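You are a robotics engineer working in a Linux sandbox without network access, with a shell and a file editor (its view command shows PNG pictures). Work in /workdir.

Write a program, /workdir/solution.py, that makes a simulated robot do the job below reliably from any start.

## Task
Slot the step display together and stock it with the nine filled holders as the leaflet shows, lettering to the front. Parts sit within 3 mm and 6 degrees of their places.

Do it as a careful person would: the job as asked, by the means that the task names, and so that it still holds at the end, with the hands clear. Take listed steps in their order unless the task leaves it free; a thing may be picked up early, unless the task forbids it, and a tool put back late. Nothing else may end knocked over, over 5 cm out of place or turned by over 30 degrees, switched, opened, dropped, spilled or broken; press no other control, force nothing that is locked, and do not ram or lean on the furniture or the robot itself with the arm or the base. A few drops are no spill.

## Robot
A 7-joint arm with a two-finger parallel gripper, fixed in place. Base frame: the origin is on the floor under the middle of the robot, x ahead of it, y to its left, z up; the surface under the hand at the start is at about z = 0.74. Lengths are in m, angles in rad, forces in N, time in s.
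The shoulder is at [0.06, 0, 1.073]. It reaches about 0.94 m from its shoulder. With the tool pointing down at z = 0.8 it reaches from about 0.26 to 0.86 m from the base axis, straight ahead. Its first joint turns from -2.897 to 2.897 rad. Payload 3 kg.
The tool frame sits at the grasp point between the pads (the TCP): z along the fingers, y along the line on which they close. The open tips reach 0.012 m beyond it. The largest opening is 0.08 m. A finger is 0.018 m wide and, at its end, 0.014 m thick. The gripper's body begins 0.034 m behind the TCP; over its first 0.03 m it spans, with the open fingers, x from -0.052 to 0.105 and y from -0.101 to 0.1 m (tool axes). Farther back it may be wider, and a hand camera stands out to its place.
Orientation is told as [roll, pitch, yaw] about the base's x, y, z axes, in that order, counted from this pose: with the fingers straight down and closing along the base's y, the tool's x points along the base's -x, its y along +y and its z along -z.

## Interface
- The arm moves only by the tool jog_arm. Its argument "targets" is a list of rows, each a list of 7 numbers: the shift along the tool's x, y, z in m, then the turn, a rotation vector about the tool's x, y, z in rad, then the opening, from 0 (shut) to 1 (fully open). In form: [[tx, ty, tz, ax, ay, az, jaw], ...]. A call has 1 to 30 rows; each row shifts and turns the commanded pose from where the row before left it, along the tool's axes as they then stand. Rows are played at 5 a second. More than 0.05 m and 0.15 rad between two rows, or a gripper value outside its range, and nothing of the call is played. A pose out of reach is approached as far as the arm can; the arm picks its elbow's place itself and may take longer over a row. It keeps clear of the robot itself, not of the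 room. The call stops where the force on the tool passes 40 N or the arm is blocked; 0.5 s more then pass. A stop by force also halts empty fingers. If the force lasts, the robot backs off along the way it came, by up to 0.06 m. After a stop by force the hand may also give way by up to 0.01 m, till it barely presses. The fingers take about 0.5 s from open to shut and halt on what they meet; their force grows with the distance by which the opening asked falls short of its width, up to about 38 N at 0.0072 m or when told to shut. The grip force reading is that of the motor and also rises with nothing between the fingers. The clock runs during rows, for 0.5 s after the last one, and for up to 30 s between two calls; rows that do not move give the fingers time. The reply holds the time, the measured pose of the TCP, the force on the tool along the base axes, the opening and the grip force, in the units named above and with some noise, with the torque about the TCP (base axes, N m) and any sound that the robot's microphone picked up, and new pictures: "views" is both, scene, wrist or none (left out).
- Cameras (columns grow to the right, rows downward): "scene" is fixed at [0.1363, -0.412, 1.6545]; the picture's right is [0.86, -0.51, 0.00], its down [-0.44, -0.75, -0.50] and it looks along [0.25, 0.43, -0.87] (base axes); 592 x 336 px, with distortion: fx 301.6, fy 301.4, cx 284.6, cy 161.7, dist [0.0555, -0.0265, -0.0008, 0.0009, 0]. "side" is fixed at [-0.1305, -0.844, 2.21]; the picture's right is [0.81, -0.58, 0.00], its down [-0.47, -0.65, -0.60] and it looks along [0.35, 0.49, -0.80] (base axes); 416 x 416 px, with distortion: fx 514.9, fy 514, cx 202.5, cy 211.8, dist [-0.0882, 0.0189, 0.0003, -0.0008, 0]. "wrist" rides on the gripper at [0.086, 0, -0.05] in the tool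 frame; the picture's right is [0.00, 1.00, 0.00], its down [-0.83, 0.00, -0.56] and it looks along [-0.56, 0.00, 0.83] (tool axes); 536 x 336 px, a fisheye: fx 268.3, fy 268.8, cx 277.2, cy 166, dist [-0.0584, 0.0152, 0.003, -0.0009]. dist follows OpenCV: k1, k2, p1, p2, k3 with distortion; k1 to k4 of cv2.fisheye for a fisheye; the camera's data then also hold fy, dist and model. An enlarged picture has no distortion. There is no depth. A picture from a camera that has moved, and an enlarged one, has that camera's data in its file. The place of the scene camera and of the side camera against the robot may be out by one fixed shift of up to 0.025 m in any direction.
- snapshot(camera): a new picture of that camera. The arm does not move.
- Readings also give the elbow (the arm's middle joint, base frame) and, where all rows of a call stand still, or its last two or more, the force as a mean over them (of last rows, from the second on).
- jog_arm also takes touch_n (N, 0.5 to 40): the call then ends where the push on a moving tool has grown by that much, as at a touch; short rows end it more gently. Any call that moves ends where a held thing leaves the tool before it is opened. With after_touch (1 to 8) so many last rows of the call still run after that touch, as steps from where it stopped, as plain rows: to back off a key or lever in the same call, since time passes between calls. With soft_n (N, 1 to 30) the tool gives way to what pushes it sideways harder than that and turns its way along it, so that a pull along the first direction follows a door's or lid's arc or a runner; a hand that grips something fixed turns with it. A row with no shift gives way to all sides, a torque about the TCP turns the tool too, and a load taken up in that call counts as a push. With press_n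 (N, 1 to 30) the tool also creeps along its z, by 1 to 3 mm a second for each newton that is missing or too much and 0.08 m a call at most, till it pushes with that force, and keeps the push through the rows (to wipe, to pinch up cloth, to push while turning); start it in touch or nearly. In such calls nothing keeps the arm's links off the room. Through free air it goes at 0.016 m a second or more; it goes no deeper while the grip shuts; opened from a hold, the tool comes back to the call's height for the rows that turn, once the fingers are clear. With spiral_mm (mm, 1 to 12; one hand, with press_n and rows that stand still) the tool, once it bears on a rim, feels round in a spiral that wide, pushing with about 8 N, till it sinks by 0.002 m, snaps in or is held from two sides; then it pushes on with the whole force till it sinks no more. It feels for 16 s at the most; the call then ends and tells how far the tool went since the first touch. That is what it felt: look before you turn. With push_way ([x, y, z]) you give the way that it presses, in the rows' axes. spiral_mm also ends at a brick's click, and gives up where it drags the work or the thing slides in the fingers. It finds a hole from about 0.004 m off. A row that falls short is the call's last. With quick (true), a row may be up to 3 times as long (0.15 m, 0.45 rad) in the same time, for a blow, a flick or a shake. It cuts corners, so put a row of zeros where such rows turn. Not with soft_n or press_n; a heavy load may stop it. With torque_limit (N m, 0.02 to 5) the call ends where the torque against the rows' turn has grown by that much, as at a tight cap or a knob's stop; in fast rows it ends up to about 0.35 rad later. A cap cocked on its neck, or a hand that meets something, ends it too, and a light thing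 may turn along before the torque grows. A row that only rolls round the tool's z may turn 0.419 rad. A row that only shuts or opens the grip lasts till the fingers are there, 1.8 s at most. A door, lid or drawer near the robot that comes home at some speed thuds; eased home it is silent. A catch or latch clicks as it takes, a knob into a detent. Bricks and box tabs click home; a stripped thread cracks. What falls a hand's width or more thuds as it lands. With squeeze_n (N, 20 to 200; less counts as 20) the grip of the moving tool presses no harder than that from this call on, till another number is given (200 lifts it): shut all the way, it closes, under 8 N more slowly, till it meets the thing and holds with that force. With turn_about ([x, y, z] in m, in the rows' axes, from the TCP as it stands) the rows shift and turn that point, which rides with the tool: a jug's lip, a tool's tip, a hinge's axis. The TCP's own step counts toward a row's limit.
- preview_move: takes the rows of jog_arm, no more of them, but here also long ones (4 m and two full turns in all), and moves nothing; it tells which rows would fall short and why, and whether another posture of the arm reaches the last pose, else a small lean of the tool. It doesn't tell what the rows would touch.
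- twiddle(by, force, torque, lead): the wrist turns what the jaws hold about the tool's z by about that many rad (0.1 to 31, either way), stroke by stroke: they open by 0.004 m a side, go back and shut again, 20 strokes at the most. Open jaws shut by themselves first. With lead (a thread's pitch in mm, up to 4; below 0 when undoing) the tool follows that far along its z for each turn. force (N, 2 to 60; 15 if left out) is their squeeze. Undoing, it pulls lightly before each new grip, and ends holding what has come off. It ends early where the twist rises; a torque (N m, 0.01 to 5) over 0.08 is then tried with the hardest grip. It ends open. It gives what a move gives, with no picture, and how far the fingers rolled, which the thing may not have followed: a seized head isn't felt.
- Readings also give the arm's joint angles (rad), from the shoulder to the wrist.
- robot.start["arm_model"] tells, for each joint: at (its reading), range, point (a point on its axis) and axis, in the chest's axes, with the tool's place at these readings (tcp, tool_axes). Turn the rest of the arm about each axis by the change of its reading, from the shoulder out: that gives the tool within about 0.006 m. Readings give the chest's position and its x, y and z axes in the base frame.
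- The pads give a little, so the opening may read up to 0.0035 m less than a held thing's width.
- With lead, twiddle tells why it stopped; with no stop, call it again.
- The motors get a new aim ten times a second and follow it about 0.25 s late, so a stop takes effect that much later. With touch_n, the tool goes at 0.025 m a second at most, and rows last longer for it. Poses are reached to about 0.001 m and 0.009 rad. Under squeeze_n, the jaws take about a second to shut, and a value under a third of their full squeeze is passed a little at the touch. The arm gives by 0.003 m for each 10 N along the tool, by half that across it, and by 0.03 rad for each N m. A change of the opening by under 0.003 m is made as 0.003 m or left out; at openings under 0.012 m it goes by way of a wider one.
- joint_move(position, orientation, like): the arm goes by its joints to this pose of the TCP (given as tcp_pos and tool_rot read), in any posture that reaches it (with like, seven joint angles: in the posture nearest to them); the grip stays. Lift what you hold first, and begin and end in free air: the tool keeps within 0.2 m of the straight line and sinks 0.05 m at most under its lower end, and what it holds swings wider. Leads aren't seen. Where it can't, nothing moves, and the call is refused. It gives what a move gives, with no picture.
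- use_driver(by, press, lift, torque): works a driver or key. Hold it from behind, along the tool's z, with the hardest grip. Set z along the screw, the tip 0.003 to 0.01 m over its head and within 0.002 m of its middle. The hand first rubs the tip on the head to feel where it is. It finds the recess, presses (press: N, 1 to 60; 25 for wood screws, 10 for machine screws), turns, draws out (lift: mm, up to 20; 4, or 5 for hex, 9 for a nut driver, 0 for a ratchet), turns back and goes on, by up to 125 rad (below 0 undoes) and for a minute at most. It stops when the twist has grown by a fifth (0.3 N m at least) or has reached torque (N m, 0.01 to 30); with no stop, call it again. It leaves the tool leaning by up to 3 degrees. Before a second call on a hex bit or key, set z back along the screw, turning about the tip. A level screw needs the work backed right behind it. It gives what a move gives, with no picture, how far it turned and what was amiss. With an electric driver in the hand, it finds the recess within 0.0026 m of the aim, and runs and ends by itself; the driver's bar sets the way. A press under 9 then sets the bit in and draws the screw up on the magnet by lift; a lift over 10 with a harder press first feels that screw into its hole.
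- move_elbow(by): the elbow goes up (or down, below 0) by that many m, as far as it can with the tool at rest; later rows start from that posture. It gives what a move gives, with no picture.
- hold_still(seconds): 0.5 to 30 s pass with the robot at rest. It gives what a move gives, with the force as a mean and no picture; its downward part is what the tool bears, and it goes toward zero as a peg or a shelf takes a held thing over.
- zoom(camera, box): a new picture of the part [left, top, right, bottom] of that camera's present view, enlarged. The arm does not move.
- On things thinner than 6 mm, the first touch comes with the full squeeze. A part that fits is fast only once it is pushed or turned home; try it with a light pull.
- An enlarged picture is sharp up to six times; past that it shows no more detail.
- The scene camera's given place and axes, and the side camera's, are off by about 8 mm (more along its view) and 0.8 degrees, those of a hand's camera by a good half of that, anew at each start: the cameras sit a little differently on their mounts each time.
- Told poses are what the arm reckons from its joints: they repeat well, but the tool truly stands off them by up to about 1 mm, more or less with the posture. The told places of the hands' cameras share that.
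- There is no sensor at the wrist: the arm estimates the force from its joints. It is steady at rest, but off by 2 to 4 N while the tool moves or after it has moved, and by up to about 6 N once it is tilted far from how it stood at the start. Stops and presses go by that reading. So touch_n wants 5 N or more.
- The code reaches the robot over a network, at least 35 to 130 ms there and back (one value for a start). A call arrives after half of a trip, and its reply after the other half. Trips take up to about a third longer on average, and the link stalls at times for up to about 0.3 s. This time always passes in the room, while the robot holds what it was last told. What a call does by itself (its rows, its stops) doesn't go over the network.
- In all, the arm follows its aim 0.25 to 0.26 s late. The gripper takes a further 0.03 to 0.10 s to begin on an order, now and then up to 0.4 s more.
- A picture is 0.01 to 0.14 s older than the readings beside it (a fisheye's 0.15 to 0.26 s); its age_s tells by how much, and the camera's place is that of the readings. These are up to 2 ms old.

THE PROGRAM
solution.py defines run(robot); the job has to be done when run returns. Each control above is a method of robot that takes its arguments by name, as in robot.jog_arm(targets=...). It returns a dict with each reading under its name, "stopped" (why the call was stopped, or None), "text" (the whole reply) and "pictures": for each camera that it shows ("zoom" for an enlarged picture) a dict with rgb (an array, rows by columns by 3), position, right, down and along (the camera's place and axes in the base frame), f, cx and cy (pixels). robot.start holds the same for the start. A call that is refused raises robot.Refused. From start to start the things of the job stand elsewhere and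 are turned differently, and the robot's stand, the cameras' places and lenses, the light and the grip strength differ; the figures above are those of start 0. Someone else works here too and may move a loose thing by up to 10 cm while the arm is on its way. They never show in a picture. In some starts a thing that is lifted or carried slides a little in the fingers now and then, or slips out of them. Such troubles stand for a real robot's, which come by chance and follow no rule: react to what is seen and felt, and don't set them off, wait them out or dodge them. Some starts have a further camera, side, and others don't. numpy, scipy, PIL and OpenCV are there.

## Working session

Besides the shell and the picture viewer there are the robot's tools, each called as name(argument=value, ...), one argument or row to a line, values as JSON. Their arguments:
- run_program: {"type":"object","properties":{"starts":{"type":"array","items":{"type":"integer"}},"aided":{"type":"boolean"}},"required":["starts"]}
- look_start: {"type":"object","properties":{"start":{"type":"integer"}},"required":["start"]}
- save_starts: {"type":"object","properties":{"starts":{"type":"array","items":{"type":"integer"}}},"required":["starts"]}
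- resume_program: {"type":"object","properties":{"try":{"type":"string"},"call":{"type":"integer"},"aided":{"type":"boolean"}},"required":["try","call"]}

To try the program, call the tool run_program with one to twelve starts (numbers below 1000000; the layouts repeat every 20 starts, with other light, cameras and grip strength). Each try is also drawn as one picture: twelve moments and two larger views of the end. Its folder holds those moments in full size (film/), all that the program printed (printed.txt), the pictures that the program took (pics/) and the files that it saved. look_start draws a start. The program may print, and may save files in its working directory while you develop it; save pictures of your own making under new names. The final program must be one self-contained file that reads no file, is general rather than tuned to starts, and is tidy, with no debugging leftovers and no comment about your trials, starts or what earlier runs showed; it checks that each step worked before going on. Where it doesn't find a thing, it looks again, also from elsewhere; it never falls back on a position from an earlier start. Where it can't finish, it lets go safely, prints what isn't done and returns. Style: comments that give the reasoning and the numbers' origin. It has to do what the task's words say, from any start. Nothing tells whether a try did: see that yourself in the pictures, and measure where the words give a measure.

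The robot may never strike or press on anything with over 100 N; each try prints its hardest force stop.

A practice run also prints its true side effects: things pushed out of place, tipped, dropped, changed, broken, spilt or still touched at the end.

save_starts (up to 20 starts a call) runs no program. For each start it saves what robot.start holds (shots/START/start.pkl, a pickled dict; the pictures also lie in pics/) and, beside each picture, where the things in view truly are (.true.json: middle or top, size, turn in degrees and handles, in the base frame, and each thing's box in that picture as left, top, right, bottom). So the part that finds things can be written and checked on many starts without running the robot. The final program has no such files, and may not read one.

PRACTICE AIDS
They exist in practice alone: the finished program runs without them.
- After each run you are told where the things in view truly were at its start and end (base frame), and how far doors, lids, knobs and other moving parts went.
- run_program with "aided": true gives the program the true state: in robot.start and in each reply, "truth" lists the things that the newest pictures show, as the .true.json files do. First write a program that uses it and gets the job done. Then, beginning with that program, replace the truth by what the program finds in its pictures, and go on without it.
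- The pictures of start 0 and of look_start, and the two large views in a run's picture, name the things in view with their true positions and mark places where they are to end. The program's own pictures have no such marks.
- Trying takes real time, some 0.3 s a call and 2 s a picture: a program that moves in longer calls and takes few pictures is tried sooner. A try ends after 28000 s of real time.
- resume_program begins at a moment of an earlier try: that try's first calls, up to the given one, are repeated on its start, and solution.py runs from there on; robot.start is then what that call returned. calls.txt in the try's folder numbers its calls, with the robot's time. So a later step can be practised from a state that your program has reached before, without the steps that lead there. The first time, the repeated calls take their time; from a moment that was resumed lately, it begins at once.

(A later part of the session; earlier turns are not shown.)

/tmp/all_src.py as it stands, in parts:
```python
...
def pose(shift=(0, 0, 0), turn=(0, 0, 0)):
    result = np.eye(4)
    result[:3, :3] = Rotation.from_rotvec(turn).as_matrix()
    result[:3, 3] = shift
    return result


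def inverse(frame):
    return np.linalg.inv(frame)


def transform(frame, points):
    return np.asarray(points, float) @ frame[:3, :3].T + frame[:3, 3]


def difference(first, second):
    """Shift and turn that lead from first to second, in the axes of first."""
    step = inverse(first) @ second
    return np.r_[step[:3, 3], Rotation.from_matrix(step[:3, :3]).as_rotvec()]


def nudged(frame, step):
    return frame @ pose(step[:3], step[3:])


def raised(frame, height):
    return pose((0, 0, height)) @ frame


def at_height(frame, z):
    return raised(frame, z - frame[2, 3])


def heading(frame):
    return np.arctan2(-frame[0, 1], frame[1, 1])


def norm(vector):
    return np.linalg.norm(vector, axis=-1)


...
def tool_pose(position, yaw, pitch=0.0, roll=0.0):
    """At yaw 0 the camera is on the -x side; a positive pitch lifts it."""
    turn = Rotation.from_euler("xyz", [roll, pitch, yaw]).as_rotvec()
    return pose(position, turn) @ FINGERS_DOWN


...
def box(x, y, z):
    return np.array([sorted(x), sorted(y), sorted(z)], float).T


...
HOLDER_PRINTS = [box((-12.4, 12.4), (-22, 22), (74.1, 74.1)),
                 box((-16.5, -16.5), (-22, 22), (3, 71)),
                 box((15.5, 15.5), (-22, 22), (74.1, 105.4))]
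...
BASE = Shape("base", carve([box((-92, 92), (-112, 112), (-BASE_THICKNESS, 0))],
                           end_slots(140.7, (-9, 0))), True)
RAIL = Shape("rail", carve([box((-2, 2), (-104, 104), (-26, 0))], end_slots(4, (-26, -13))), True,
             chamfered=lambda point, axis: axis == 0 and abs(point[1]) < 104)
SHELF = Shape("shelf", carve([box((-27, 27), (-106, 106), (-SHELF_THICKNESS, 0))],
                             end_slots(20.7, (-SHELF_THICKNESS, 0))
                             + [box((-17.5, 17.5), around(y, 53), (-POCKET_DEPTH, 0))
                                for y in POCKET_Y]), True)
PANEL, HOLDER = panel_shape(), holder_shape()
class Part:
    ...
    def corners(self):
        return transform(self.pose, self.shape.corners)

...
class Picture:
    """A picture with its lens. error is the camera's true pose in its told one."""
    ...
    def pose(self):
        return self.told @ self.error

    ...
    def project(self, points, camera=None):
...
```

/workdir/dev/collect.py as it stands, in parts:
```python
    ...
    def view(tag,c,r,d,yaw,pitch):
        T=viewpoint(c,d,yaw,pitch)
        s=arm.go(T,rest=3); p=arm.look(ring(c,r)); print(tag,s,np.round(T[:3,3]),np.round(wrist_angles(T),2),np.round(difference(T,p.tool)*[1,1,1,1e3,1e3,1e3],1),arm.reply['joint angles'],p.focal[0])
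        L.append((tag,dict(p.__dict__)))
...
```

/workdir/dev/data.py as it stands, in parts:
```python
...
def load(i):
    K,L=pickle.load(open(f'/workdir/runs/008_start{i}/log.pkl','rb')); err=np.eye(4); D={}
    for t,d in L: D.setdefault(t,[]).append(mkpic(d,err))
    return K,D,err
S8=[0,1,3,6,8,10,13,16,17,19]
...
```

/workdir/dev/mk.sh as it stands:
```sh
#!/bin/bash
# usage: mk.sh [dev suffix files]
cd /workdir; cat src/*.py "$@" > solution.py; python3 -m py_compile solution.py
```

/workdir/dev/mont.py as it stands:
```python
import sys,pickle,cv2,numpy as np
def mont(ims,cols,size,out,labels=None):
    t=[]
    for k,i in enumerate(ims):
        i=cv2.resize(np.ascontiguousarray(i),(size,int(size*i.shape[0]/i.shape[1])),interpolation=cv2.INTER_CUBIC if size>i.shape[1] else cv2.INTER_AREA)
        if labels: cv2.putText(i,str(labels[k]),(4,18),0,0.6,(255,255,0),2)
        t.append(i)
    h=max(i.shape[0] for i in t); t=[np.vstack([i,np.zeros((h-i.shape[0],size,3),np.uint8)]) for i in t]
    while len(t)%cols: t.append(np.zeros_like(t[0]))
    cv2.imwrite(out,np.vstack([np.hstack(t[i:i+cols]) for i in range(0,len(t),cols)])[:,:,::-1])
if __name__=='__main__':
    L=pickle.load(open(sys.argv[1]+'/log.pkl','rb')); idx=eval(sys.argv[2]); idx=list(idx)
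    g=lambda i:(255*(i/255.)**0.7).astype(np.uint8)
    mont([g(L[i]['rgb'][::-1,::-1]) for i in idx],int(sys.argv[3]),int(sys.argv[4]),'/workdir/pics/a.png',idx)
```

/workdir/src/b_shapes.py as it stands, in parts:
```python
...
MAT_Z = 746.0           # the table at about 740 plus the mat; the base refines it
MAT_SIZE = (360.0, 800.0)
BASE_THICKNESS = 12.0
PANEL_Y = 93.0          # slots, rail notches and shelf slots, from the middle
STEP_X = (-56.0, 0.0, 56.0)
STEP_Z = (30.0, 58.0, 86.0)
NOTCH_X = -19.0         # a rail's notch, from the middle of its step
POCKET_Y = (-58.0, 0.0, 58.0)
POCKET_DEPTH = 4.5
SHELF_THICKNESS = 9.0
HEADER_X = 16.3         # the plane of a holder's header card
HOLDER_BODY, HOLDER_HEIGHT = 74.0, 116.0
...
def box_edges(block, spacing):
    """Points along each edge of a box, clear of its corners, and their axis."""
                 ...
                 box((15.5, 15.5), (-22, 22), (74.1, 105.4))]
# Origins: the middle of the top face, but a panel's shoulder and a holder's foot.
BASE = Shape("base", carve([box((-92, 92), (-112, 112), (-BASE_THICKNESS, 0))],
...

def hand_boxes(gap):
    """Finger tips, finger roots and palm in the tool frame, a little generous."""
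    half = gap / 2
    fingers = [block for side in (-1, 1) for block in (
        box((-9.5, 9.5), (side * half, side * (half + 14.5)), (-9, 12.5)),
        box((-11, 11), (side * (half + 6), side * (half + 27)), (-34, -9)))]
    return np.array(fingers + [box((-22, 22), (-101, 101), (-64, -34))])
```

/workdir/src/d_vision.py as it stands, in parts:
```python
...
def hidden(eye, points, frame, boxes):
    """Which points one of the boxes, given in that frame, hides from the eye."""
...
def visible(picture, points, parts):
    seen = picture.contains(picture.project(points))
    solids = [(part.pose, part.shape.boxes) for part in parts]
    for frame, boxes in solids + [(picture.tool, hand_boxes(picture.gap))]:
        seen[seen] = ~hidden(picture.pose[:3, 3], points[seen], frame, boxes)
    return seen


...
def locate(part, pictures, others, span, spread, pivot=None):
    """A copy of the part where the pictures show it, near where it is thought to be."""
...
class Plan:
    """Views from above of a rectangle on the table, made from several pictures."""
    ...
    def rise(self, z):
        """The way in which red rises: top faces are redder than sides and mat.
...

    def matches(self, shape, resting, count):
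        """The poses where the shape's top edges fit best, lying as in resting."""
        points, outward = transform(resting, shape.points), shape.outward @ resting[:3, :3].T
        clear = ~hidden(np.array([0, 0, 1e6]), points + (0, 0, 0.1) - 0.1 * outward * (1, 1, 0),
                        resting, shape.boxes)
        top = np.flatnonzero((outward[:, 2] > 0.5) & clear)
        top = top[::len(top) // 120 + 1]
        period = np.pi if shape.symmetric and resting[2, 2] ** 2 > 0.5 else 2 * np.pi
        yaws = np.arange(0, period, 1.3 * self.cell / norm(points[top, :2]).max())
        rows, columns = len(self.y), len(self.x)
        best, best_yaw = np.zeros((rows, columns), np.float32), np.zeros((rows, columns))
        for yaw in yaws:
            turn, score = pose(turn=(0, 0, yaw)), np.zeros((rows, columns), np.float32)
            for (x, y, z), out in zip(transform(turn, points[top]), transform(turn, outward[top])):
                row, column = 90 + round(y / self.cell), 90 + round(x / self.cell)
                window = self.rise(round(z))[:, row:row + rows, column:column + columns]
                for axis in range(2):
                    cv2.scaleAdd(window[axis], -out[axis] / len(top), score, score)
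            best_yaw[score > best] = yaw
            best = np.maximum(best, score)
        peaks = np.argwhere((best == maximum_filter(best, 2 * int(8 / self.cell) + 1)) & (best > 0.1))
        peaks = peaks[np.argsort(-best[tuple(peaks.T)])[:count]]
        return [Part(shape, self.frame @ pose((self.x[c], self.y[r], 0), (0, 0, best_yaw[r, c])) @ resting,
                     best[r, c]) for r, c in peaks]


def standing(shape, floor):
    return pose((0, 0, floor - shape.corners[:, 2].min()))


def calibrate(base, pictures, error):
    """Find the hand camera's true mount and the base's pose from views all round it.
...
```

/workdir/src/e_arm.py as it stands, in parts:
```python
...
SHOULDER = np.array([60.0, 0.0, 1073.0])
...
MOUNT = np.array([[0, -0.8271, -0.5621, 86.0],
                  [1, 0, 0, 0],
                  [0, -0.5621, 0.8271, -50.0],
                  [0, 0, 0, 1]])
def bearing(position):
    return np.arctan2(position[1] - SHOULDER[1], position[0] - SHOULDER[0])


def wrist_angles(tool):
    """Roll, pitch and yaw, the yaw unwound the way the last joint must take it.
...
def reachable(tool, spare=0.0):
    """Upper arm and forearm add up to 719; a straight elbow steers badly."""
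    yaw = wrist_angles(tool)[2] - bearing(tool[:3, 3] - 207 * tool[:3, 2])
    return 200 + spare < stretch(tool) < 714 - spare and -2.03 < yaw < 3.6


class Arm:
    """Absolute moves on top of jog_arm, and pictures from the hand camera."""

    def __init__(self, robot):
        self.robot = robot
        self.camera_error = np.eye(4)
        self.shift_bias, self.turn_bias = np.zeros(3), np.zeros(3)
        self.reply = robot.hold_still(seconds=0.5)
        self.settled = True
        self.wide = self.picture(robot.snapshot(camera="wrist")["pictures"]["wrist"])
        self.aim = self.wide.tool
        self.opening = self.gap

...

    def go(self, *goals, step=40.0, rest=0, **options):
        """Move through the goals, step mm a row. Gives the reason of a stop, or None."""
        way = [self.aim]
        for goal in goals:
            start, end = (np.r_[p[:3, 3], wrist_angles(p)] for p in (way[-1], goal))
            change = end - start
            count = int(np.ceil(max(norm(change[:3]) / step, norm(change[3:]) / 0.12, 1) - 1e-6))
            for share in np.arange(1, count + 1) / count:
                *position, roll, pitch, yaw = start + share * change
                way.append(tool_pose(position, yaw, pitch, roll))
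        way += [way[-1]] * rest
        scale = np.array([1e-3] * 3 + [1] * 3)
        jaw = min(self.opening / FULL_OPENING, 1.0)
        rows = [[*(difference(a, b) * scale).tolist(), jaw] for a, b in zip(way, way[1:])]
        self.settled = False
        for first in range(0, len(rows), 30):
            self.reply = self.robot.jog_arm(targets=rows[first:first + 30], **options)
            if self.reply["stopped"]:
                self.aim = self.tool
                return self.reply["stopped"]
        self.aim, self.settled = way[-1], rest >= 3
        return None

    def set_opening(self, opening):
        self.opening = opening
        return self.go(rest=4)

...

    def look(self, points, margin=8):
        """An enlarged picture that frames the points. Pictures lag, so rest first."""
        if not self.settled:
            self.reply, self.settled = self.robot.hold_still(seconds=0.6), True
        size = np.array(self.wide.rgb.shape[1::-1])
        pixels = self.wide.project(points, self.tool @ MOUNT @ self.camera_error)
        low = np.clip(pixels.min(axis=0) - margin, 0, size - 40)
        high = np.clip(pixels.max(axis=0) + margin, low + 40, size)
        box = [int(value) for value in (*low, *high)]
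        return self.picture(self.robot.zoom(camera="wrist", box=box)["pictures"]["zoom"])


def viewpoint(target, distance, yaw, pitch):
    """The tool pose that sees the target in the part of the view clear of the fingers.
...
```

```bash
cd /workdir && python3 - <<'E'
import re
s=open('src/d_vision.py').read()
a=s.index('    def matches(self'); b=s.index('def standing')
s=s[:a]+'''    def matches(self, shape, resting):
        """Poses where the shape's top edges fit, lying as in resting; best first."""
        points, outward = transform(resting, shape.points), shape.outward @ resting[:3, :3].T
        clear = ~hidden(np.array([0, 0, 1e6]), points + (0, 0, 0.1) - 0.1 * outward * (1, 1, 0),
                        resting, shape.boxes)
        top = np.flatnonzero((outward[:, 2] > 0.5) & clear)
        top = top[::len(top) // 120 + 1]
        period = np.pi if shape.symmetric and resting[2, 2] ** 2 > 0.5 else 2 * np.pi
        rows, columns, found = len(self.y), len(self.x), []
        for yaw in np.arange(0, period, 1.3 * self.cell / norm(points[top, :2]).max()):
            turn, score = pose(turn=(0, 0, yaw)), np.zeros((rows, columns), np.float32)
            for (x, y, z), out in zip(transform(turn, points[top]), transform(turn, outward[top])):
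                row, column = 90 + round(y / self.cell), 90 + round(x / self.cell)
                window = self.rise(round(z))[:, row:row + rows, column:column + columns]
                for axis in range(2):
                    cv2.scaleAdd(window[axis], -out[axis] / len(top), score, score)
            peaks = np.argwhere((score == cv2.dilate(score, np.ones((7, 7)))) & (score > 0.15))
            found += [Part(shape, self.frame @ pose((self.x[c], self.y[r], 0)) @ turn @ resting, score[r, c])
                      for r, c in peaks[np.argsort(-score[tuple(peaks.T)])[:40]]]
        return sorted(found, key=lambda match: -match.support)


def overlapping(first, second, margin=-1.0):
    """Whether two parts' footprints come within the margin of each other."""
    (middle, sides, angle), other = (cv2.minAreaRect(part.corners[:, :2].astype(np.float32))
                                     for part in (first, second))
    grown = (middle, tuple(side + 2 * margin for side in sides), angle)
    return cv2.rotatedRectangleIntersection(grown, other)[0] != cv2.INTERSECT_NONE


def tints(part, patches, pictures, others):
    """Log red/green and blue/green on flat boxes of a part, wherever they are in view."""
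    spots = np.vstack([list(itertools.product(*(np.unique(np.linspace(*ends, 7)[1:-1]) for ends in patch.T)))
                       for patch in patches])
    points = transform(part.pose, spots)
    colours = [picture.colours(picture.project(points)[None])[0][visible(picture, points, [part, *others])]
               for picture in pictures]
    logs = np.log(np.vstack(colours) + 8)
    return logs[:, [0, 2]] - logs[:, [1]]


'''+s[b:]
open('src/d_vision.py','w').write(s)
E
cat > /tmp/t2.py <<'E'
import sys,time; sys.path.insert(0,'/workdir/dev')
from data import *
cal=pickle.load(open('/tmp/cal.pkl','rb'))
def f(m): d=difference(B,m.pose); return '%.2f %.0f %.0f %.0f'%(m.support,*d[:2],np.degrees(d[5]))
BACK=[box((17.1,17.1),(-24,24),z) for z in ((0,74),(74,100))]
res={}
for i in S8:
    K,D,err=load(i); B,e=cal[i]; err[:]=e
    if (B[:3,0]@K[:3,0])<0: B=B@pose(turn=(0,0,np.pi))
    floor=B[2,3]-12; P=D['survey']
    plan=Plan(P,B@pose((-70,0,0)),(480,920),2.0)
    found=[Part(BASE,B)]; s=''
    for shape,rest,n in ((SHELF,standing(SHELF,floor+8),3),(RAIL,standing(RAIL,floor),3),(HOLDER,standing(HOLDER,floor),9),(PANEL,standing(PANEL,floor),2)):
        t=time.time(); ms=plan.matches(shape,rest); out=[]; tried=[]
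        for m in ms:
            if any(overlapping(m,o) for o in found) or any(norm(m.corners-o.corners).max()<8 for o in tried): continue
            tried.append(m)
            ways=[m] if shape is not HOLDER else [m,Part(shape,m.pose@pose(turn=(0,0,np.pi)))]
            fits=sorted([locate(w,P,found,(3,3,0,0,0,.04),(5,5,1,.01,.01,.1)) for w in ways],key=lambda x:-x.support)
            if fits[0].support>.55: found.append(fits[0]); out.append(1)
            if len(out)>=n or len(tried)>n+12: break
        s+=f' {shape.name} {len(out)}/{len(tried)}'
    print(i,s); res[i]=[(p.shape.name,p.pose) for p in found]
    for h in found:
        o=[x for x in found if x is not h]
        if h.shape is HOLDER and i in (0,1,8,17):
            g=Part(HOLDER,h.pose@pose(turn=(0,0,np.pi)))
            print('  ',f(h),*[(len(t),np.median(t,axis=0).round(2).tolist() if len(t) else None) for x in (h,g) for t in [tints(x,pp,P,o).astype(float) for pp in (HOLDER_PRINTS[:1],HOLDER_PRINTS[1:],BACK)][x is g:]])
    print('  rails',[np.median(tints(h,[box((-1.5,1.5),(-90,90),(.1,.1))],P,[]),axis=0) for h in found if h.shape is RAIL])
pickle.dump(res,open('/tmp/found.pkl','wb'))
E
python3 /tmp/t2.py | sed 's/array//g; s/, dtype=float32//g'
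```

```text
0  shelf 3/3 rail 3/3 holder 9/9 side panel 2/2
   0.64 -67 -180 4 (100, [0.06, -0.47]) (100, [0.06, -0.46]) (100, [-0.04, -0.03]) (98, [-0.06, -0.0]) (100, [0.04, -0.43])
   0.66 -67 -262 -2 (50, [0.19, 0.02]) (50, [0.19, 0.0]) (50, [-0.03, -0.04]) (50, [-0.06, -0.01]) (50, [0.17, 0.01])
   0.64 -167 -180 6 (72, [0.2, 0.02]) (87, [0.14, 0.0]) (98, [-0.0, -0.08]) (95, [-0.06, -0.05]) (78, [0.04, 0.0])
   0.63 30 -197 93 (64, [-0.19, 0.14]) (100, [-0.17, 0.08]) (100, [-0.01, -0.04]) (76, [-0.01, -0.04]) (100, [-0.17, 0.04])
   0.73 33 -262 -3 (55, [0.06, -0.48]) (113, [0.05, -0.45]) (0, None) (0, None) (107, [-0.01, -0.32])
   0.72 -67 -344 -10 (50, [0.02, -0.26]) (75, [0.04, -0.44]) (2, [-0.06, -0.03]) (25, [-0.14, 0.03]) (50, [0.04, -0.43])
   0.69 -167 -344 -6 (42, [-0.16, 0.12]) (50, [-0.2, 0.11]) (50, [-0.02, -0.07]) (50, [-0.1, -0.0]) (50, [-0.14, 0.05])
   0.60 -174 -269 -92 (50, [-0.17, 0.12]) (100, [-0.11, 0.04]) (0, None) (0, None) (100, [-0.11, 0.03])
   0.66 33 -344 12 (50, [0.2, 0.02]) (100, [0.19, 0.0]) (0, None) (0, None) (99, [0.06, 0.01])
  rails [([ 0.06, -0.19]), ([ 0.06, -0.2 ]), ([-0.3 , -0.09])]
1  shelf 3/3 rail 3/3 holder 9/9 side panel 2/6
   0.66 -157 -170 168 (81, [0.22, -0.0]) (90, [0.17, -0.06]) (86, [-0.02, 0.01]) (93, [-0.03, 0.02]) (90, [-0.01, -0.03])
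   0.71 -67 -180 4 (98, [0.09, -0.5]) (194, [0.07, -0.41]) (0, None) (11, [-0.02, -0.04]) (187, [-0.03, -0.08])
   0.76 -149 -259 79 (50, [-0.15, 0.11]) (25, [-0.07, 0.04]) (50, [0.02, -0.05]) (75, [-0.05, 0.01]) (0, None)
   0.67 -177 -319 -63 (50, [-0.11, 0.09]) (100, [-0.15, 0.09]) (0, None) (0, None) (100, [-0.14, 0.05])
   0.76 -68 -262 -2 (50, [0.23, 0.0]) (80, [0.19, -0.01]) (0, None) (25, [-0.01, -0.01]) (50, [0.19, -0.0])
   0.65 25 -179 -120 (79, [-0.12, 0.08]) (97, [-0.11, 0.03]) (97, [-0.03, 0.02]) (98, [-0.03, 0.02]) (100, [-0.15, 0.01])
   0.73 32 -262 -3 (50, [0.1, -0.51]) (101, [0.08, -0.48]) (0, None) (0, None) (101, [0.05, -0.42])
   0.77 -68 -344 -10 (50, [0.08, -0.37]) (100, [0.06, -0.44]) (0, None) (0, None) (100, [-0.01, -0.2])
   0.72 33 -345 12 (50, [0.23, -0.0]) (100, [0.21, -0.0]) (0, None) (0, None) (99, [0.15, -0.01])
  rails [([ 0.1 , -0.22]), ([ 0.09, -0.21]), ([-0.26, -0.11])]
3  shelf 3/3 rail 3/3 holder 9/9 side panel 2/2
  rails [([ 0.12, -0.25]), ([ 0.11, -0.24]), ([-0.23, -0.13])]
6  shelf 3/3 rail 3/3 holder 9/9 side panel 2/2
  rails [([ 0.09, -0.21]), ([ 0.09, -0.2 ]), ([-0.26, -0.09])]
8  shelf 3/3 rail 3/3 holder 9/9 side panel 2/2
   0.61 33 -181 1 (100, [-0.17, 0.12]) (196, [-0.17, 0.11]) (0, None) (0, None) (195, [-0.17, 0.1])
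   0.60 -66 -180 4 (100, [0.09, -0.48]) (125, [0.07, -0.45]) (47, [-0.01, -0.02]) (68, [-0.04, -0.0]) (100, [0.06, -0.4])
   0.73 -166 -263 8 (43, [-0.15, 0.12]) (50, [-0.17, 0.1]) (50, [0.06, -0.04]) (50, [-0.08, 0.01]) (50, [-0.11, 0.04])
   0.65 -67 -262 -2 (50, [0.21, 0.01]) (75, [0.2, -0.01]) (0, None) (25, [-0.07, 0.02]) (50, [0.2, -0.0])
   0.66 33 -262 -3 (56, [0.09, -0.5]) (112, [0.07, -0.47]) (0, None) (0, None) (107, [0.04, -0.39])
   0.69 -166 -344 -6 (46, [-0.13, 0.11]) (50, [-0.18, 0.1]) (50, [0.01, -0.05]) (50, [-0.06, -0.01]) (50, [-0.12, 0.05])
   0.64 -149 -183 68 (62, [0.23, 0.0]) (100, [0.18, -0.0]) (100, [0.01, -0.06]) (51, [0.0, -0.05]) (100, [-0.0, 0.01])
   0.62 -47 -340 -95 (50, [0.09, -0.47]) (100, [0.1, -0.44]) (0, None) (0, None) (100, [0.02, -0.23])
   0.64 33 -344 12 (50, [0.22, 0.0]) (97, [0.2, -0.01]) (0, None) (0, None) (96, [0.12, -0.01])
  rails [([ 0.09, -0.2 ]), ([ 0.09, -0.21]), ([-0.27, -0.1 ])]
10  shelf 3/3 rail 3/3 holder 9/9 side panel 2/2
  rails [([ 0.15, -0.27]), ([ 0.14, -0.26]), ([-0.21, -0.18])]
13  shelf 3/3 rail 3/3 holder 9/9 side panel 2/2
  rails [([ 0.12, -0.25]), ([ 0.13, -0.26]), ([-0.23, -0.14])]
16  shelf 3/3 rail 3/3 holder 9/9 side panel 2/2
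  rails [([ 0.12, -0.21]), ([ 0.12, -0.22]), ([-0.23, -0.1 ])]
17  shelf 3/3 rail 3/3 holder 9/10 side panel 2/2
   0.68 32 -180 1 (100, [-0.13, 0.07]) (197, [-0.12, 0.05]) (0, None) (0, None) (195, [-0.13, 0.04])
   0.62 -67 -180 4 (100, [0.13, -0.53]) (100, [0.13, -0.51]) (95, [0.02, -0.09]) (92, [-0.02, -0.08]) (96, [0.1, -0.47])
   0.79 -68 -262 -2 (50, [0.25, -0.05]) (50, [0.25, -0.07]) (50, [0.05, -0.12]) (50, [-0.02, -0.08]) (50, [0.22, -0.05])
   0.63 -168 -179 4 (58, [0.26, -0.05]) (71, [0.18, -0.07]) (92, [0.07, -0.14]) (87, [0.03, -0.13]) (64, [0.07, -0.06])
   0.80 -169 -262 8 (38, [-0.11, 0.06]) (50, [-0.14, 0.04]) (50, [0.08, -0.12]) (50, [-0.07, -0.09]) (50, [-0.08, -0.03])
   0.78 31 -262 -3 (50, [0.13, -0.55]) (103, [0.13, -0.52]) (0, None) (0, None) (100, [0.05, -0.36])
   0.76 -68 -344 -10 (50, [0.07, -0.29]) (75, [0.1, -0.48]) (7, [-0.06, -0.07]) (35, [-0.04, -0.04]) (50, [0.1, -0.47])
   0.75 -169 -343 -6 (42, [-0.08, 0.05]) (50, [-0.13, 0.04]) (50, [0.06, -0.14]) (50, [-0.1, -0.08]) (50, [-0.08, -0.03])
   0.70 42 -356 78 (43, [0.26, -0.06]) (0, None) (100, [0.04, -0.12]) (100, [0.06, -0.14]) (0, None)
  rails [([ 0.12, -0.25]), ([ 0.12, -0.25]), ([-0.22, -0.15])]
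19  shelf 3/3 rail 3/3 holder 9/9 side panel 2/2
  rails [([ 0.1 , -0.23]), ([ 0.11, -0.23]), ([-0.25, -0.11])]
```

```bash
cd /workdir && python3 - <<'E'
s=open('src/e_arm.py').read()
a=s.index('    def go(self'); b=s.index('        way += [way[-1]] * rest')
s=s[:a]+'''    def go(self, *goals, step=40.0, rest=0, **options):
        """Move through the goals, step mm a row. Gives the reason of a stop, or None."""
        way = [self.aim]
        for goal in goals:
            way += between(way[-1], goal, step)
'''+s[b:]
s=s.replace('''class Arm:''','''def between(first, last, step):
    """Tool poses from after the first to the last, within a row's limits."""
    start, end = (np.r_[tool[:3, 3], wrist_angles(tool)] for tool in (first, last))
    change = end - start
    count = int(np.ceil(max(norm(change[:3]) / step, norm(change[3:]) / 0.12, 1) - 1e-6))
    return [tool_pose(position, yaw, pitch, roll)
            for *position, roll, pitch, yaw in np.linspace(start, end, count + 1)[1:]]


class Arm:''')
s=s.replace('''    def set_opening(self''','''    def align(self, goal, tolerance):
        """Bring the measured pose onto the goal; a turn counts as at 90 mm from the TCP.

        The arm ignores changes of under 1 mm and its joints stick a little,
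        so each try comes down from above, as the move after it will.
        """
        aim = goal
        for _ in range(5):
            self.go(raised(aim, 3), aim, step=3, rest=3)
            miss = difference(self.tool, goal)
            note("   align", miss * [1, 1, 1, 1e3, 1e3, 1e3])  #D
            if max(*abs(miss[:2]), abs(miss[2]) / 3, *(45 * abs(miss[3:]))) < tolerance:
                break
            aim = nudged(aim, miss)
        return norm(miss[:3]) < 2 and norm(miss[3:]) < 0.02

    def set_opening(self''')
open('src/e_arm.py','w').write(s)

s=open('src/d_vision.py').read()
s=s.replace('''def standing(''','''# Tints of the card and its three prints, averaged over lights and cameras.
WHITE = np.array([0.0, -0.04])
INKS = {"yellow": np.array([0.08, -0.47]), "blue": np.array([-0.14, 0.09]), "pink": np.array([0.21, -0.01])}


def read_holder(holder, pictures, others):
    """A holder's colour, and how well (-1 to 1) a printed front and a white back fit."""
    printed = tints(holder, HOLDER_PRINTS, pictures, others) - WHITE
    inks = {name: ink - WHITE for name, ink in INKS.items()}
    colour = max(inks, key=lambda name: (np.maximum(printed @ inks[name] / norm(inks[name]), 0) ** 2).sum())
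    front, back = (np.clip((tints(holder, patches, pictures, others) - WHITE) @ inks[colour]
                           / norm(inks[colour]) ** 2, 0, 1) * 2 - 1
                   for patches in (HOLDER_PRINTS[1:], HOLDER_BACK))
    return colour, (front.sum() - back.sum()) / (len(front) + len(back) + 10)


def standing(''')
open('src/d_vision.py','w').write(s)
s=open('src/b_shapes.py').read()
s=s.replace('''# Origins: the middle''','''HOLDER_BACK = [box((17.1, 17.1), (-24, 24), z) for z in ((0, HOLDER_BODY), (HOLDER_BODY, 100))]
# Origins: the middle''')
open('src/b_shapes.py','w').write(s)
E
cat > src/f_bench.py <<'E'
# ------------------------------------------------------------------- bench


class Stuck(Exception):
    """The job can't go on."""


HALF_TURN = pose(turn=(0, 0, np.pi))
KIT = {SHELF: 3, RAIL: 3, HOLDER: 9, PANEL: 2}     # the easiest to spot first
SEEN = 0.55             # support of a true fit is over 0.6, of a chance one under 0.5
RESTING = (5, 5, 0.7, 0.01, 0.01, 0.1)      # spread of a part that stands level


def ring(middle, radius):
    angles = np.arange(12) * np.pi / 6
    return middle + radius * np.c_[np.cos(angles), np.sin(angles), 0 * angles]


def outline(boxes, spacing=8.0):
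    return np.vstack([points for block in boxes for points, _ in box_edges(block, spacing)])


class Bench:
    """What is on the mat, and how to look at it and move over it."""

    def __init__(self, robot):
        self.robot, self.arm = robot, Arm(robot)
        self.mat, self.base, self.parts = None, None, []
        self.held, self.grip = None, None       # a part, and its pose in the tool frame

    @property
    def floor(self):
        return self.base.pose[2, 3] - BASE_THICKNESS if self.base else MAT_Z

    def clear_height(self, tool, margin=15.0):
        """The lowest TCP height at which hand and load pass over all that is there."""
        points = outline([*hand_boxes(self.arm.opening), CAMERA_BOX])
        if self.held:
            points = np.vstack([points, transform(self.grip, self.held.shape.points[::3])])
        points = transform(tool, points)
        lack = self.floor - points[:, 2].min()
        for part in self.parts:
            if part is not self.held:
                hull = cv2.convexHull(part.corners[:, :2].astype(np.float32))
                near = points[norm(points[:, :2] - part.middle[:2]) < 150 + margin]
                over = [z for x, y, z in near if cv2.pointPolygonTest(hull, (x, y), True) > -margin]
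                lack = max(lack, part.corners[:, 2].max() - min(over, default=np.inf))
        return tool[2, 3] + lack + margin

    def travel(self, goal):
        """Up, across and down, pausing at the corners so that they aren't cut."""
        start = self.arm.aim
        height = max(self.clear_height(tool) for tool in [start, *between(start, goal, 20)])
        up, over = (at_height(tool, max(height, tool[2, 3])) for tool in (start, goal))
        stop = self.arm.go(up, up, over, over, goal, rest=3)
        if stop: note("travel stop", stop)  #D
        return stop

    def view(self, target, radius, distance, yaw, pitch):
        tool = viewpoint(target, distance, yaw, pitch)
        if tool is not None:
            self.travel(at_height(tool, max(tool[2, 3], self.clear_height(tool))))
        return self.arm.look(ring(target, radius))

    def find_mat(self):
        """Roughly from the first pictures or from a sweep, then from right above it."""
        mat = find_mat([Picture(shot, np.eye(4)) for shot in self.robot.start["pictures"].values()])
        sweep = [SHOULDER * (1, 1, 0) + (480 * np.cos(angle), 480 * np.sin(angle), MAT_Z)
                 for angle in (0.4, -0.5, 1.3, -1.4, 2.2, -2.2)]
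        while mat is not None or sweep:
            target = sweep.pop(0) if mat is None else mat[:3, 3]
            self.travel(viewpoint(target, 470, bearing(target) if mat is None else heading(mat), 0.35))
            guess, mat = mat, find_mat([self.arm.glance()])
            if guess is not None and mat is not None:
                self.mat = mat
                return
        raise Stuck("the mat with the parts isn't in sight")

    def overview(self):
        """Steep and slanting pictures of the whole mat."""
        stations = [(y, pitch) for y in (240, 0, -240) for pitch in (0.0, 0.5)[::1 if y else -1]]
        return [self.view(transform(self.mat, (0, y, 10)), 210, 430, heading(self.mat), pitch)
                for y, pitch in stations]

    def find_base(self, pictures):
        """Find the base and calibrate the hand camera on it."""
        fits = []
        for picture in pictures:
            matches = Plan([picture], self.mat, MAT_SIZE, 4.0).matches(BASE, standing(BASE, MAT_Z))
            fits += [locate(match, [picture], [], (8, 8, 14, 0, 0, 0.03), (20, 20, 20, 0.01, 0.01, 0.05))
                     for match in itertools.islice(distinct(matches, 20), 3) if match.support > 0.28]
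        if not fits:
            return False
        best = max(fits, key=lambda fit: fit.support).pose
        yaw = heading(best) + np.pi * (best[:3, 0] @ self.mat[:3, 0] < 0)
        base = Part(BASE, pose(best[:3, 3], (0, 0, yaw)))
        middle = base.pose[:3, 3]
        # Opposite yaws reveal the camera's shift, differing distances its tilt.
        views = [self.view(middle, 135, distance, bearing(middle) + yaw, pitch)
                 for yaw, pitch, distance in ((-1.57, 0, 360), (-1.57, 0.55, 300), (0, 0, 240),
                                              (1.57, 0.55, 300), (1.57, 0, 360), (3.1, 0.4, 330))]
        if not calibrate(base, views, self.arm.camera_error):
            return False
        self.base, self.parts = base, [base]
        return True

    def identify(self, match, pictures):
        """Fit a match in full, the right way round, and name its colour."""
        def fit(start):
            return locate(Part(match.shape, start), pictures, self.parts, (3, 3, 0, 0, 0, 0.04), RESTING)

        if match.shape is HOLDER:
            ways = [fit(match.pose), fit(match.pose @ HALF_TURN)]
            for way in ways:
                way.colour, agreement = read_holder(way, pictures, self.parts)
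                way.support += 0.15 * (agreement - 0.5)
            return max(ways, key=lambda way: way.support)
        backwards = match.shape.symmetric and match.pose[:3, 0] @ self.base.pose[:3, 0] < 0
        part = fit(match.pose @ HALF_TURN if backwards else match.pose)
        part.colour = "plain"
        if part.shape is RAIL and tints(part, [RAIL_TOP], pictures, self.parts)[:, 0].sum() < 0:
            part.colour = "green"
        return part

    def survey(self, pictures):
        """Find all the loose parts afresh."""
        self.parts = [part for part in self.parts if part is self.base or part.seat]
        plan = Plan(pictures, self.mat, np.add(MAT_SIZE, 160), 2.0)
        for shape, count in KIT.items():
            missing = count - sum(part.shape is shape for part in self.parts)
            if not missing:
                continue
            # The shelves come laid on battens.
            matches = plan.matches(shape, standing(shape, self.floor + 8 * (shape is SHELF)))
            free = (match for match in matches if not any(overlapping(match, part) for part in self.parts))
            for match in itertools.islice(distinct(free, 8), missing + 12):
                part = self.identify(match, pictures)
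                note("  found", shape.name, part.colour, match.support, part.support, difference(self.base.pose, part.pose))  #D
                if part.support > SEEN:
                    self.parts.append(part)
                    missing -= 1
                if not missing:
                    break


E
cat > src/g_job.py <<'E'
# --------------------------------------------------------------------- job


class Seat:
    """A place in the display, in the base's frame, and what belongs there."""

    def __init__(self, name, shape, colour, position):
        self.name, self.shape, self.colour, self.pose = name, shape, colour, pose(position)


def leaflet_steps():
    """The leaflet's steps after the first, which is the base as it lies."""
    tiers = list(zip(("front", "middle", "back"), STEP_X, STEP_Z))
    panels = [Seat(f"{side} side panel", PANEL, "plain", (0, y, 0))
              for side, y in (("right", -PANEL_Y), ("left", PANEL_Y))]
    # Rails go in from the front, so that the palm never hangs over a higher one.
    rails = [Seat(f"{tier} rail", RAIL, colour, (x + NOTCH_X, 0, z))
             for (tier, x, z), colour in zip(tiers, ("green", "plain", "plain"))]
    # Shelves go on from the back, which leaves the panels in the camera's view.
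    shelves = [Seat(f"{tier} shelf", SHELF, "plain", (x, 0, z + SHELF_THICKNESS)) for tier, x, z in tiers[::-1]]
    rows = [[Seat(f"{colour} holder ({tier} {side})", HOLDER, colour, (x, y, z + SHELF_THICKNESS - POCKET_DEPTH))
             for side, y in zip(("right", "centre", "left"), POCKET_Y)]
            for (tier, x, z), colour in zip(tiers[::-1], ("yellow", "blue", "pink"))]
    return [panels, rails, shelves, *rows]


class Handling:
    """How a kind of part is gripped (tool poses in its frame) and how deep it goes in."""

    def __init__(self, grasps, width, opening, depth):
        self.grasps, self.width, self.opening, self.depth = grasps, width, opening, depth


QUARTER = np.pi / 2
HANDLING = {
    PANEL: Handling([tool_pose((56, 0, 80), 0, pitch) for pitch in (0.15, 0.3, 0.0)], 6, 20, 8),
    RAIL: Handling([tool_pose((0, -side * 25, -6), side * QUARTER, 0.25) for side in (1, -1)], 4, 14, 26),
    SHELF: Handling([tool_pose((0, 0, 8.3), 0)], 63, 75, 8.5),
    HOLDER: Handling([tool_pose((HEADER_X, 0, 112.5), side * QUARTER) for side in (1, -1)], 1.4, 9, POCKET_DEPTH),
}


class Job(Bench):
    def __init__(self, robot):
        super().__init__(robot)
        self.steps = leaflet_steps()

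    def free_seats(self, step):
        return [seat for seat in step if not any(part.seat is seat for part in self.parts)]

    def choose(self, seats):
        """A loose part, a grasp and a seat that the arm can all reach, or None."""
        shape = seats[0].shape
        loose = [part for part in self.parts
                 if part.shape is shape and part.colour == seats[0].colour and not part.seat]
        loose.sort(key=lambda part: norm(part.middle - self.base.middle), reverse=shape is PANEL)
        for part, grasp in itertools.product(loose, HANDLING[shape].grasps):
            # A row of holders fills towards the camera, which so sees the free pocket.
            seat = seats[-1] if shape is HOLDER and (grasp @ MOUNT)[1, 3] < 0 else seats[0]
            if all(reachable(raised(place @ grasp, lift))
                   for place in (part.pose, self.base.pose @ seat.pose) for lift in (0, 60)):
                return part, grasp, seat
        return None

    def pick(self, part, grasp):
        arm, handling = self.arm, HANDLING[part.shape]
        arm.opening = max(handling.opening, 14)
        clear = part.shape.corners[:, 2].max() - grasp[2, 3] + 20
        if self.travel(raised(part.pose @ grasp, clear + 15)):
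            return False
        found = locate(part, [arm.look(part.corners)], self.parts, (5, 5, 0, 0, 0, 0.06), RESTING)
        note(" pick", found.support, difference(part.pose, found.pose) * U)  #D
        if found.support < 0.45:
            return False
        part.pose = pose((*found.pose[:2, 3], found.pose[2, 3]), (0, 0, heading(found.pose)))
        arm.go(raised(part.pose @ grasp, clear + 3))
        if not arm.align(raised(part.pose @ grasp, clear), 0.3):
            return False
        stop = arm.go(raised(arm.aim, -clear), step=4, rest=2, touch_n=7)
        note(" down", stop, difference(arm.tool, part.pose @ grasp) * U, arm.reply["force"])  #D
        if stop:
            return False
        arm.set_opening(0)
        note(" shut", arm.gap, arm.reply["finger_force"], arm.reply["force"])  #D
        self.held, self.grip = part, inverse(arm.tool) @ part.pose
        stop = arm.go(raised(arm.aim, 20), step=8)
        note(" lift", stop, arm.gap, arm.reply["force"])  #D
        return True

    def measure_grip(self, picture):
        self.held.pose = picture.tool @ self.grip
        found = locate(self.held, [picture], self.parts, (4, 0, 4, 0, 0.06, 0),
                       (3, 0.5, 3, 0.005, 0.05, 0.005), picture.tool)
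        note("  grip", found.support, difference(picture.tool, found.pose @ inverse(self.grip)) * U)  #D
        self.held.pose, self.grip = found.pose, inverse(picture.tool) @ found.pose
        return found.support

    def measure_seat(self, seat, picture):
        """The seat's pose as this picture shows it."""
        if seat.shape is PANEL:
            carriers = [self.base]
        elif seat.shape is HOLDER:
            carriers = [part for part in self.parts
                        if part.shape is SHELF and part.seat.pose[0, 3] == seat.pose[0, 3]]
        else:
            carriers = [part for part in self.parts if part.shape is PANEL]
        for part in [self.base, *carriers]:  #D
            found = locate(part, [picture], self.parts, (2, 2, 0, 0, 0, 0), (2, 2, 0.5, 0.002, 0.002, 0.005))  #D
            note("  seat", part.shape.name, found.support, difference(part.pose, found.pose) * U)  #D
        found = locate(self.base, [picture], self.parts, (2, 2, 0, 0, 0, 0), (1, 1, 0.5, 0.002, 0.002, 0.003))
        return found.pose @ seat.pose

    def insert(self, seat):
        arm, depth = self.arm, HANDLING[seat.shape].depth
        place = self.base.pose @ seat.pose
        self.travel(raised(place, depth + 12) @ inverse(self.grip))
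        for offset in (0, 0.45, -0.45, 0.9, -0.9):
            picture = arm.look(np.vstack([transform(frame, seat.shape.corners)
                                          for frame in (place, arm.tool @ self.grip)]), margin=50)
            self.measure_grip(picture)
            place = self.measure_seat(seat, picture)
            goal = place @ pose((0, offset, 0)) @ inverse(self.grip)
            arm.align(raised(goal, depth + 3), 0.12)
            stop = arm.go(raised(arm.aim, -depth - 4), step=1.5, rest=2, touch_n=6)
            short = arm.tool[2, 3] - goal[2, 3]
            note(" insert", offset, stop, short, difference(arm.tool, goal) * U, arm.reply["force"], arm.reply["wrist_torque"])  #D
            if short < 2:
                break
            arm.go(raised(goal, depth + 12), step=8, rest=3)
        else:
            raise Stuck(f"the {seat.name} doesn't go in")
        part, self.held = self.held, None
        part.pose, part.seat = arm.tool @ self.grip, seat
        arm.set_opening(HANDLING[seat.shape].opening)
        arm.go(raised(arm.aim, 45), step=15, rest=3)
        found = locate(part, [arm.look(part.corners)], self.parts, (3, 3, 3, 0, 0, 0), (3, 3, 3, 0.03, 0.03, 0.03))
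        note(" placed", found.support, difference(place, found.pose) * U)  #D
        part.pose = self.base.pose @ seat.pose

    def work(self):
        self.find_mat()
        pictures = self.overview()
        if not self.find_base(pictures):
            raise Stuck("the base isn't in sight")
        self.survey(pictures)
        for step in self.steps:
            failures = 0
            while seats := self.free_seats(step):
                choice = self.choose(seats)
                if choice: note("==", choice[2].name, self.arm.reply["time_s"])  #D
                if choice and self.pick(*choice[:2]):
                    self.insert(choice[2])
                    continue
                failures += 1
                if failures > 3:
                    raise Stuck(f"no part for the {seats[0].name} can be taken")
                self.survey(self.overview())


def run(robot):
    job = Job(robot)
    try:
        job.work()
    except Stuck as reason:
        print("Stopped:", reason)
E
python3 - <<'E'
s=open('/workdir/src/b_shapes.py').read()
s=s.replace('''# Origins: the middle''','''RAIL_TOP = box((-1.5, 1.5), (-90, 90), (0.1, 0.1))
# Origins: the middle''')
s=s.replace('''def hand_boxes''','''CAMERA_BOX = box((-52, 105), (-25, 25), (-70, -34))     # with its stalk, in the tool frame


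def hand_boxes''')
open('/workdir/src/b_shapes.py','w').write(s)
s=open('/workdir/src/d_vision.py').read()
s=s.replace('''def overlapping(''','''def distinct(matches, distance):
    """Those matches that differ by more than the distance from all before them."""
    earlier = []
    for match in matches:
        corners = match.corners
        if all(norm(corners - other).max() > distance for other in earlier):
            earlier.append(corners)
            yield match


def overlapping(''')
open('/workdir/src/d_vision.py','w').write(s)
s=open('/workdir/src/e_arm.py').read()
s=s.replace('''self.picture(robot.snapshot(camera="wrist")["pictures"]["wrist"])''','self.glance()')
s=s.replace('''    def look(self, points, margin=8):
        """An enlarged picture that frames the points. Pictures lag, so rest first."""
        if not self.settled:
            self.reply, self.settled = self.robot.hold_still(seconds=0.6), True
''','''    def settle(self):
        """Pictures are older than the readings, so they are taken at rest."""
        if not self.settled:
            self.reply, self.settled = self.robot.hold_still(seconds=0.6), True

    def glance(self):
        self.settle()
        return self.picture(self.robot.snapshot(camera="wrist")["pictures"]["wrist"])

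    def look(self, points, margin=8):
        """An enlarged picture that frames the points."""
        self.settle()
''')
open('/workdir/src/e_arm.py','w').write(s)
E
cat > dev/log.py <<'E'


# ---- dev logging
import pickle as _pk, time as _tm, traceback as _tb
U = np.array([1, 1, 1, 1e3, 1e3, 1e3]); _LOG = []; _PICS = []; _FITS = []; _N = [0]
def _f(x):
    if isinstance(x, (float, np.floating)): return '%.2f' % x
    if isinstance(x, (list, tuple, np.ndarray)): return '[' + ' '.join(_f(v) for v in x) + ']'
    return str(x)
def note(*a):
    with open('log.txt', 'a') as f: f.write('c%d p%d f%d ' % (_N[0], len(_PICS) - 1, len(_FITS) - 1) + ' '.join(map(_f, a)) + '\n')
_pic = Arm.picture
def _picture(self, shot):
    p = _pic(self, shot); p.index = len(_PICS); d = dict(p.__dict__)
    d['rgb'] = cv2.imencode('.png', p.rgb)[1].tobytes(); _PICS.append(d); return p
Arm.picture = _picture
_loc = locate
def locate(part, pictures, others, span, spread, pivot=None):
    r = _loc(part, pictures, others, span, spread, pivot)
    _FITS.append(dict(shape=part.shape.name, start=part.pose.copy(), pics=[p.index for p in pictures], others=[(o.shape.name, o.pose.copy()) for o in others if o is not part],
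                      span=span, spread=spread, pivot=pivot, pose=r.pose.copy(), support=r.support))
    return r
class _Robot:
    def __init__(s, r): s.r = r; s.start = r.start; s.Refused = r.Refused
    def __getattr__(s, n):
        def call(**k):
            _N[0] += 1; o = getattr(s.r, n)(**k)
            if o.get('sound') or (o.get('stopped') and 'touch' not in str(o['stopped'])): note('!!', n, o.get('sound'), o.get('stopped'))
            if o.get('truth'): _TRUTH.append((len(_PICS), o['truth']))
            return o
        return call
_TRUTH = []
_run = run
def run(robot):
    t = _tm.time()
    try: _run(_Robot(robot))
    except Exception: note(_tb.format_exc()); print(_tb.format_exc()[-600:])
    note('real time', _tm.time() - t)
    _pk.dump((_PICS, _FITS, _TRUTH), open('log.pkl', 'wb'))
E
dev/mk.sh dev/log.py; df -h /workdir | tail -1
```

```text
/dev/vda        252G  1.8G   80G   3% /
```

run_program(
  starts=[0],
  aided=true,
)

```text
start 0: the program ran to its end; ended at 578 s after 325 calls; force stops 0; side effects: none; picture: runs/009_start0/film.png
truly, at the start (base frame, m): stepped side panel middle [0.577, 0.296, 0.797], turned -180.0 degrees; stepped side panel middle [0.622, 0.296, 0.797], turned -180.0 degrees; name board middle [0.342, 0.034, 0.759], turned -90.0 degrees; pocket shelf middle [0.35, 0.302, 0.758], turned -90.0 degrees; filled gift holder middle [0.477, -0.228, 0.804], turned -92.0 degrees; filled gift holder middle [0.377, -0.146, 0.804], turned -85.0 degrees; filled gift holder middle [0.577, -0.31, 0.804], turned -78.0 degrees; notched rail middle [0.378, 0.034, 0.759], turned -90.0 degrees; pocket shelf middle [0.43, 0.302, 0.758], turned -90.0 degrees; filled gift holder middle [0.377, -0.31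, 0.804], turned -96.0 degrees; filled gift holder middle [0.574, -0.163, 0.804], turned 3.0 degrees; filled gift holder middle [0.37, -0.235, 0.804], turned 178.0 degrees; notched rail middle [0.414, 0.034, 0.759], turned -90.0 degrees; pocket shelf middle [0.51, 0.302, 0.758], turned -90.0 degrees; filled gift holder middle [0.477, -0.31, 0.804], turned -100.0 degrees; filled gift holder middle [0.577, -0.228, 0.804], turned -93.0 degrees
truly, at the end (base frame, m): stepped side panel middle [0.544, 0.127, 0.801], turned -90.0 degrees; stepped side panel middle [0.544, -0.059, 0.801], turned -90.0 degrees; name board middle [0.469, 0.034, 0.775], turned -90.0 degrees; pocket shelf middle [0.488, 0.034, 0.792], turned -90.0 degrees; filled gift holder middle [0.477, -0.228, 0.804], turned -92.0 degrees; filled gift holder middle [0.377, -0.146, 0.804], turned -85.0 degrees; filled gift holder middle [0.577, -0.31, 0.804], turned -78.0 degrees; notched rail middle [0.581, 0.034, 0.831], turned -90.0 degrees; pocket shelf middle [0.544, 0.035, 0.82], turned -90.0 degrees; filled gift holder middle [0.377, -0.31, 0.804], turned -96.0 degrees; filled gift holder middle [0.542, 0.089, 0.894], turned -90.0 degrees; filled gift holder middle [0.37, -0.235, 0.804], turned 178.0 degrees; notched rail middle [0.525, 0.034, 0.803], turned -90.0 degrees; pocket shelf middle [0.6, 0.034, 0.848], turned -90.0 degrees; filled gift holder middle [0.6, -0.023, 0.906], turned -91.0 degrees; filled gift holder middle [0.6, 0.034, 0.906], turned -90.0 degrees
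Stopped: the blue holder (middle left) doesn't go in
```

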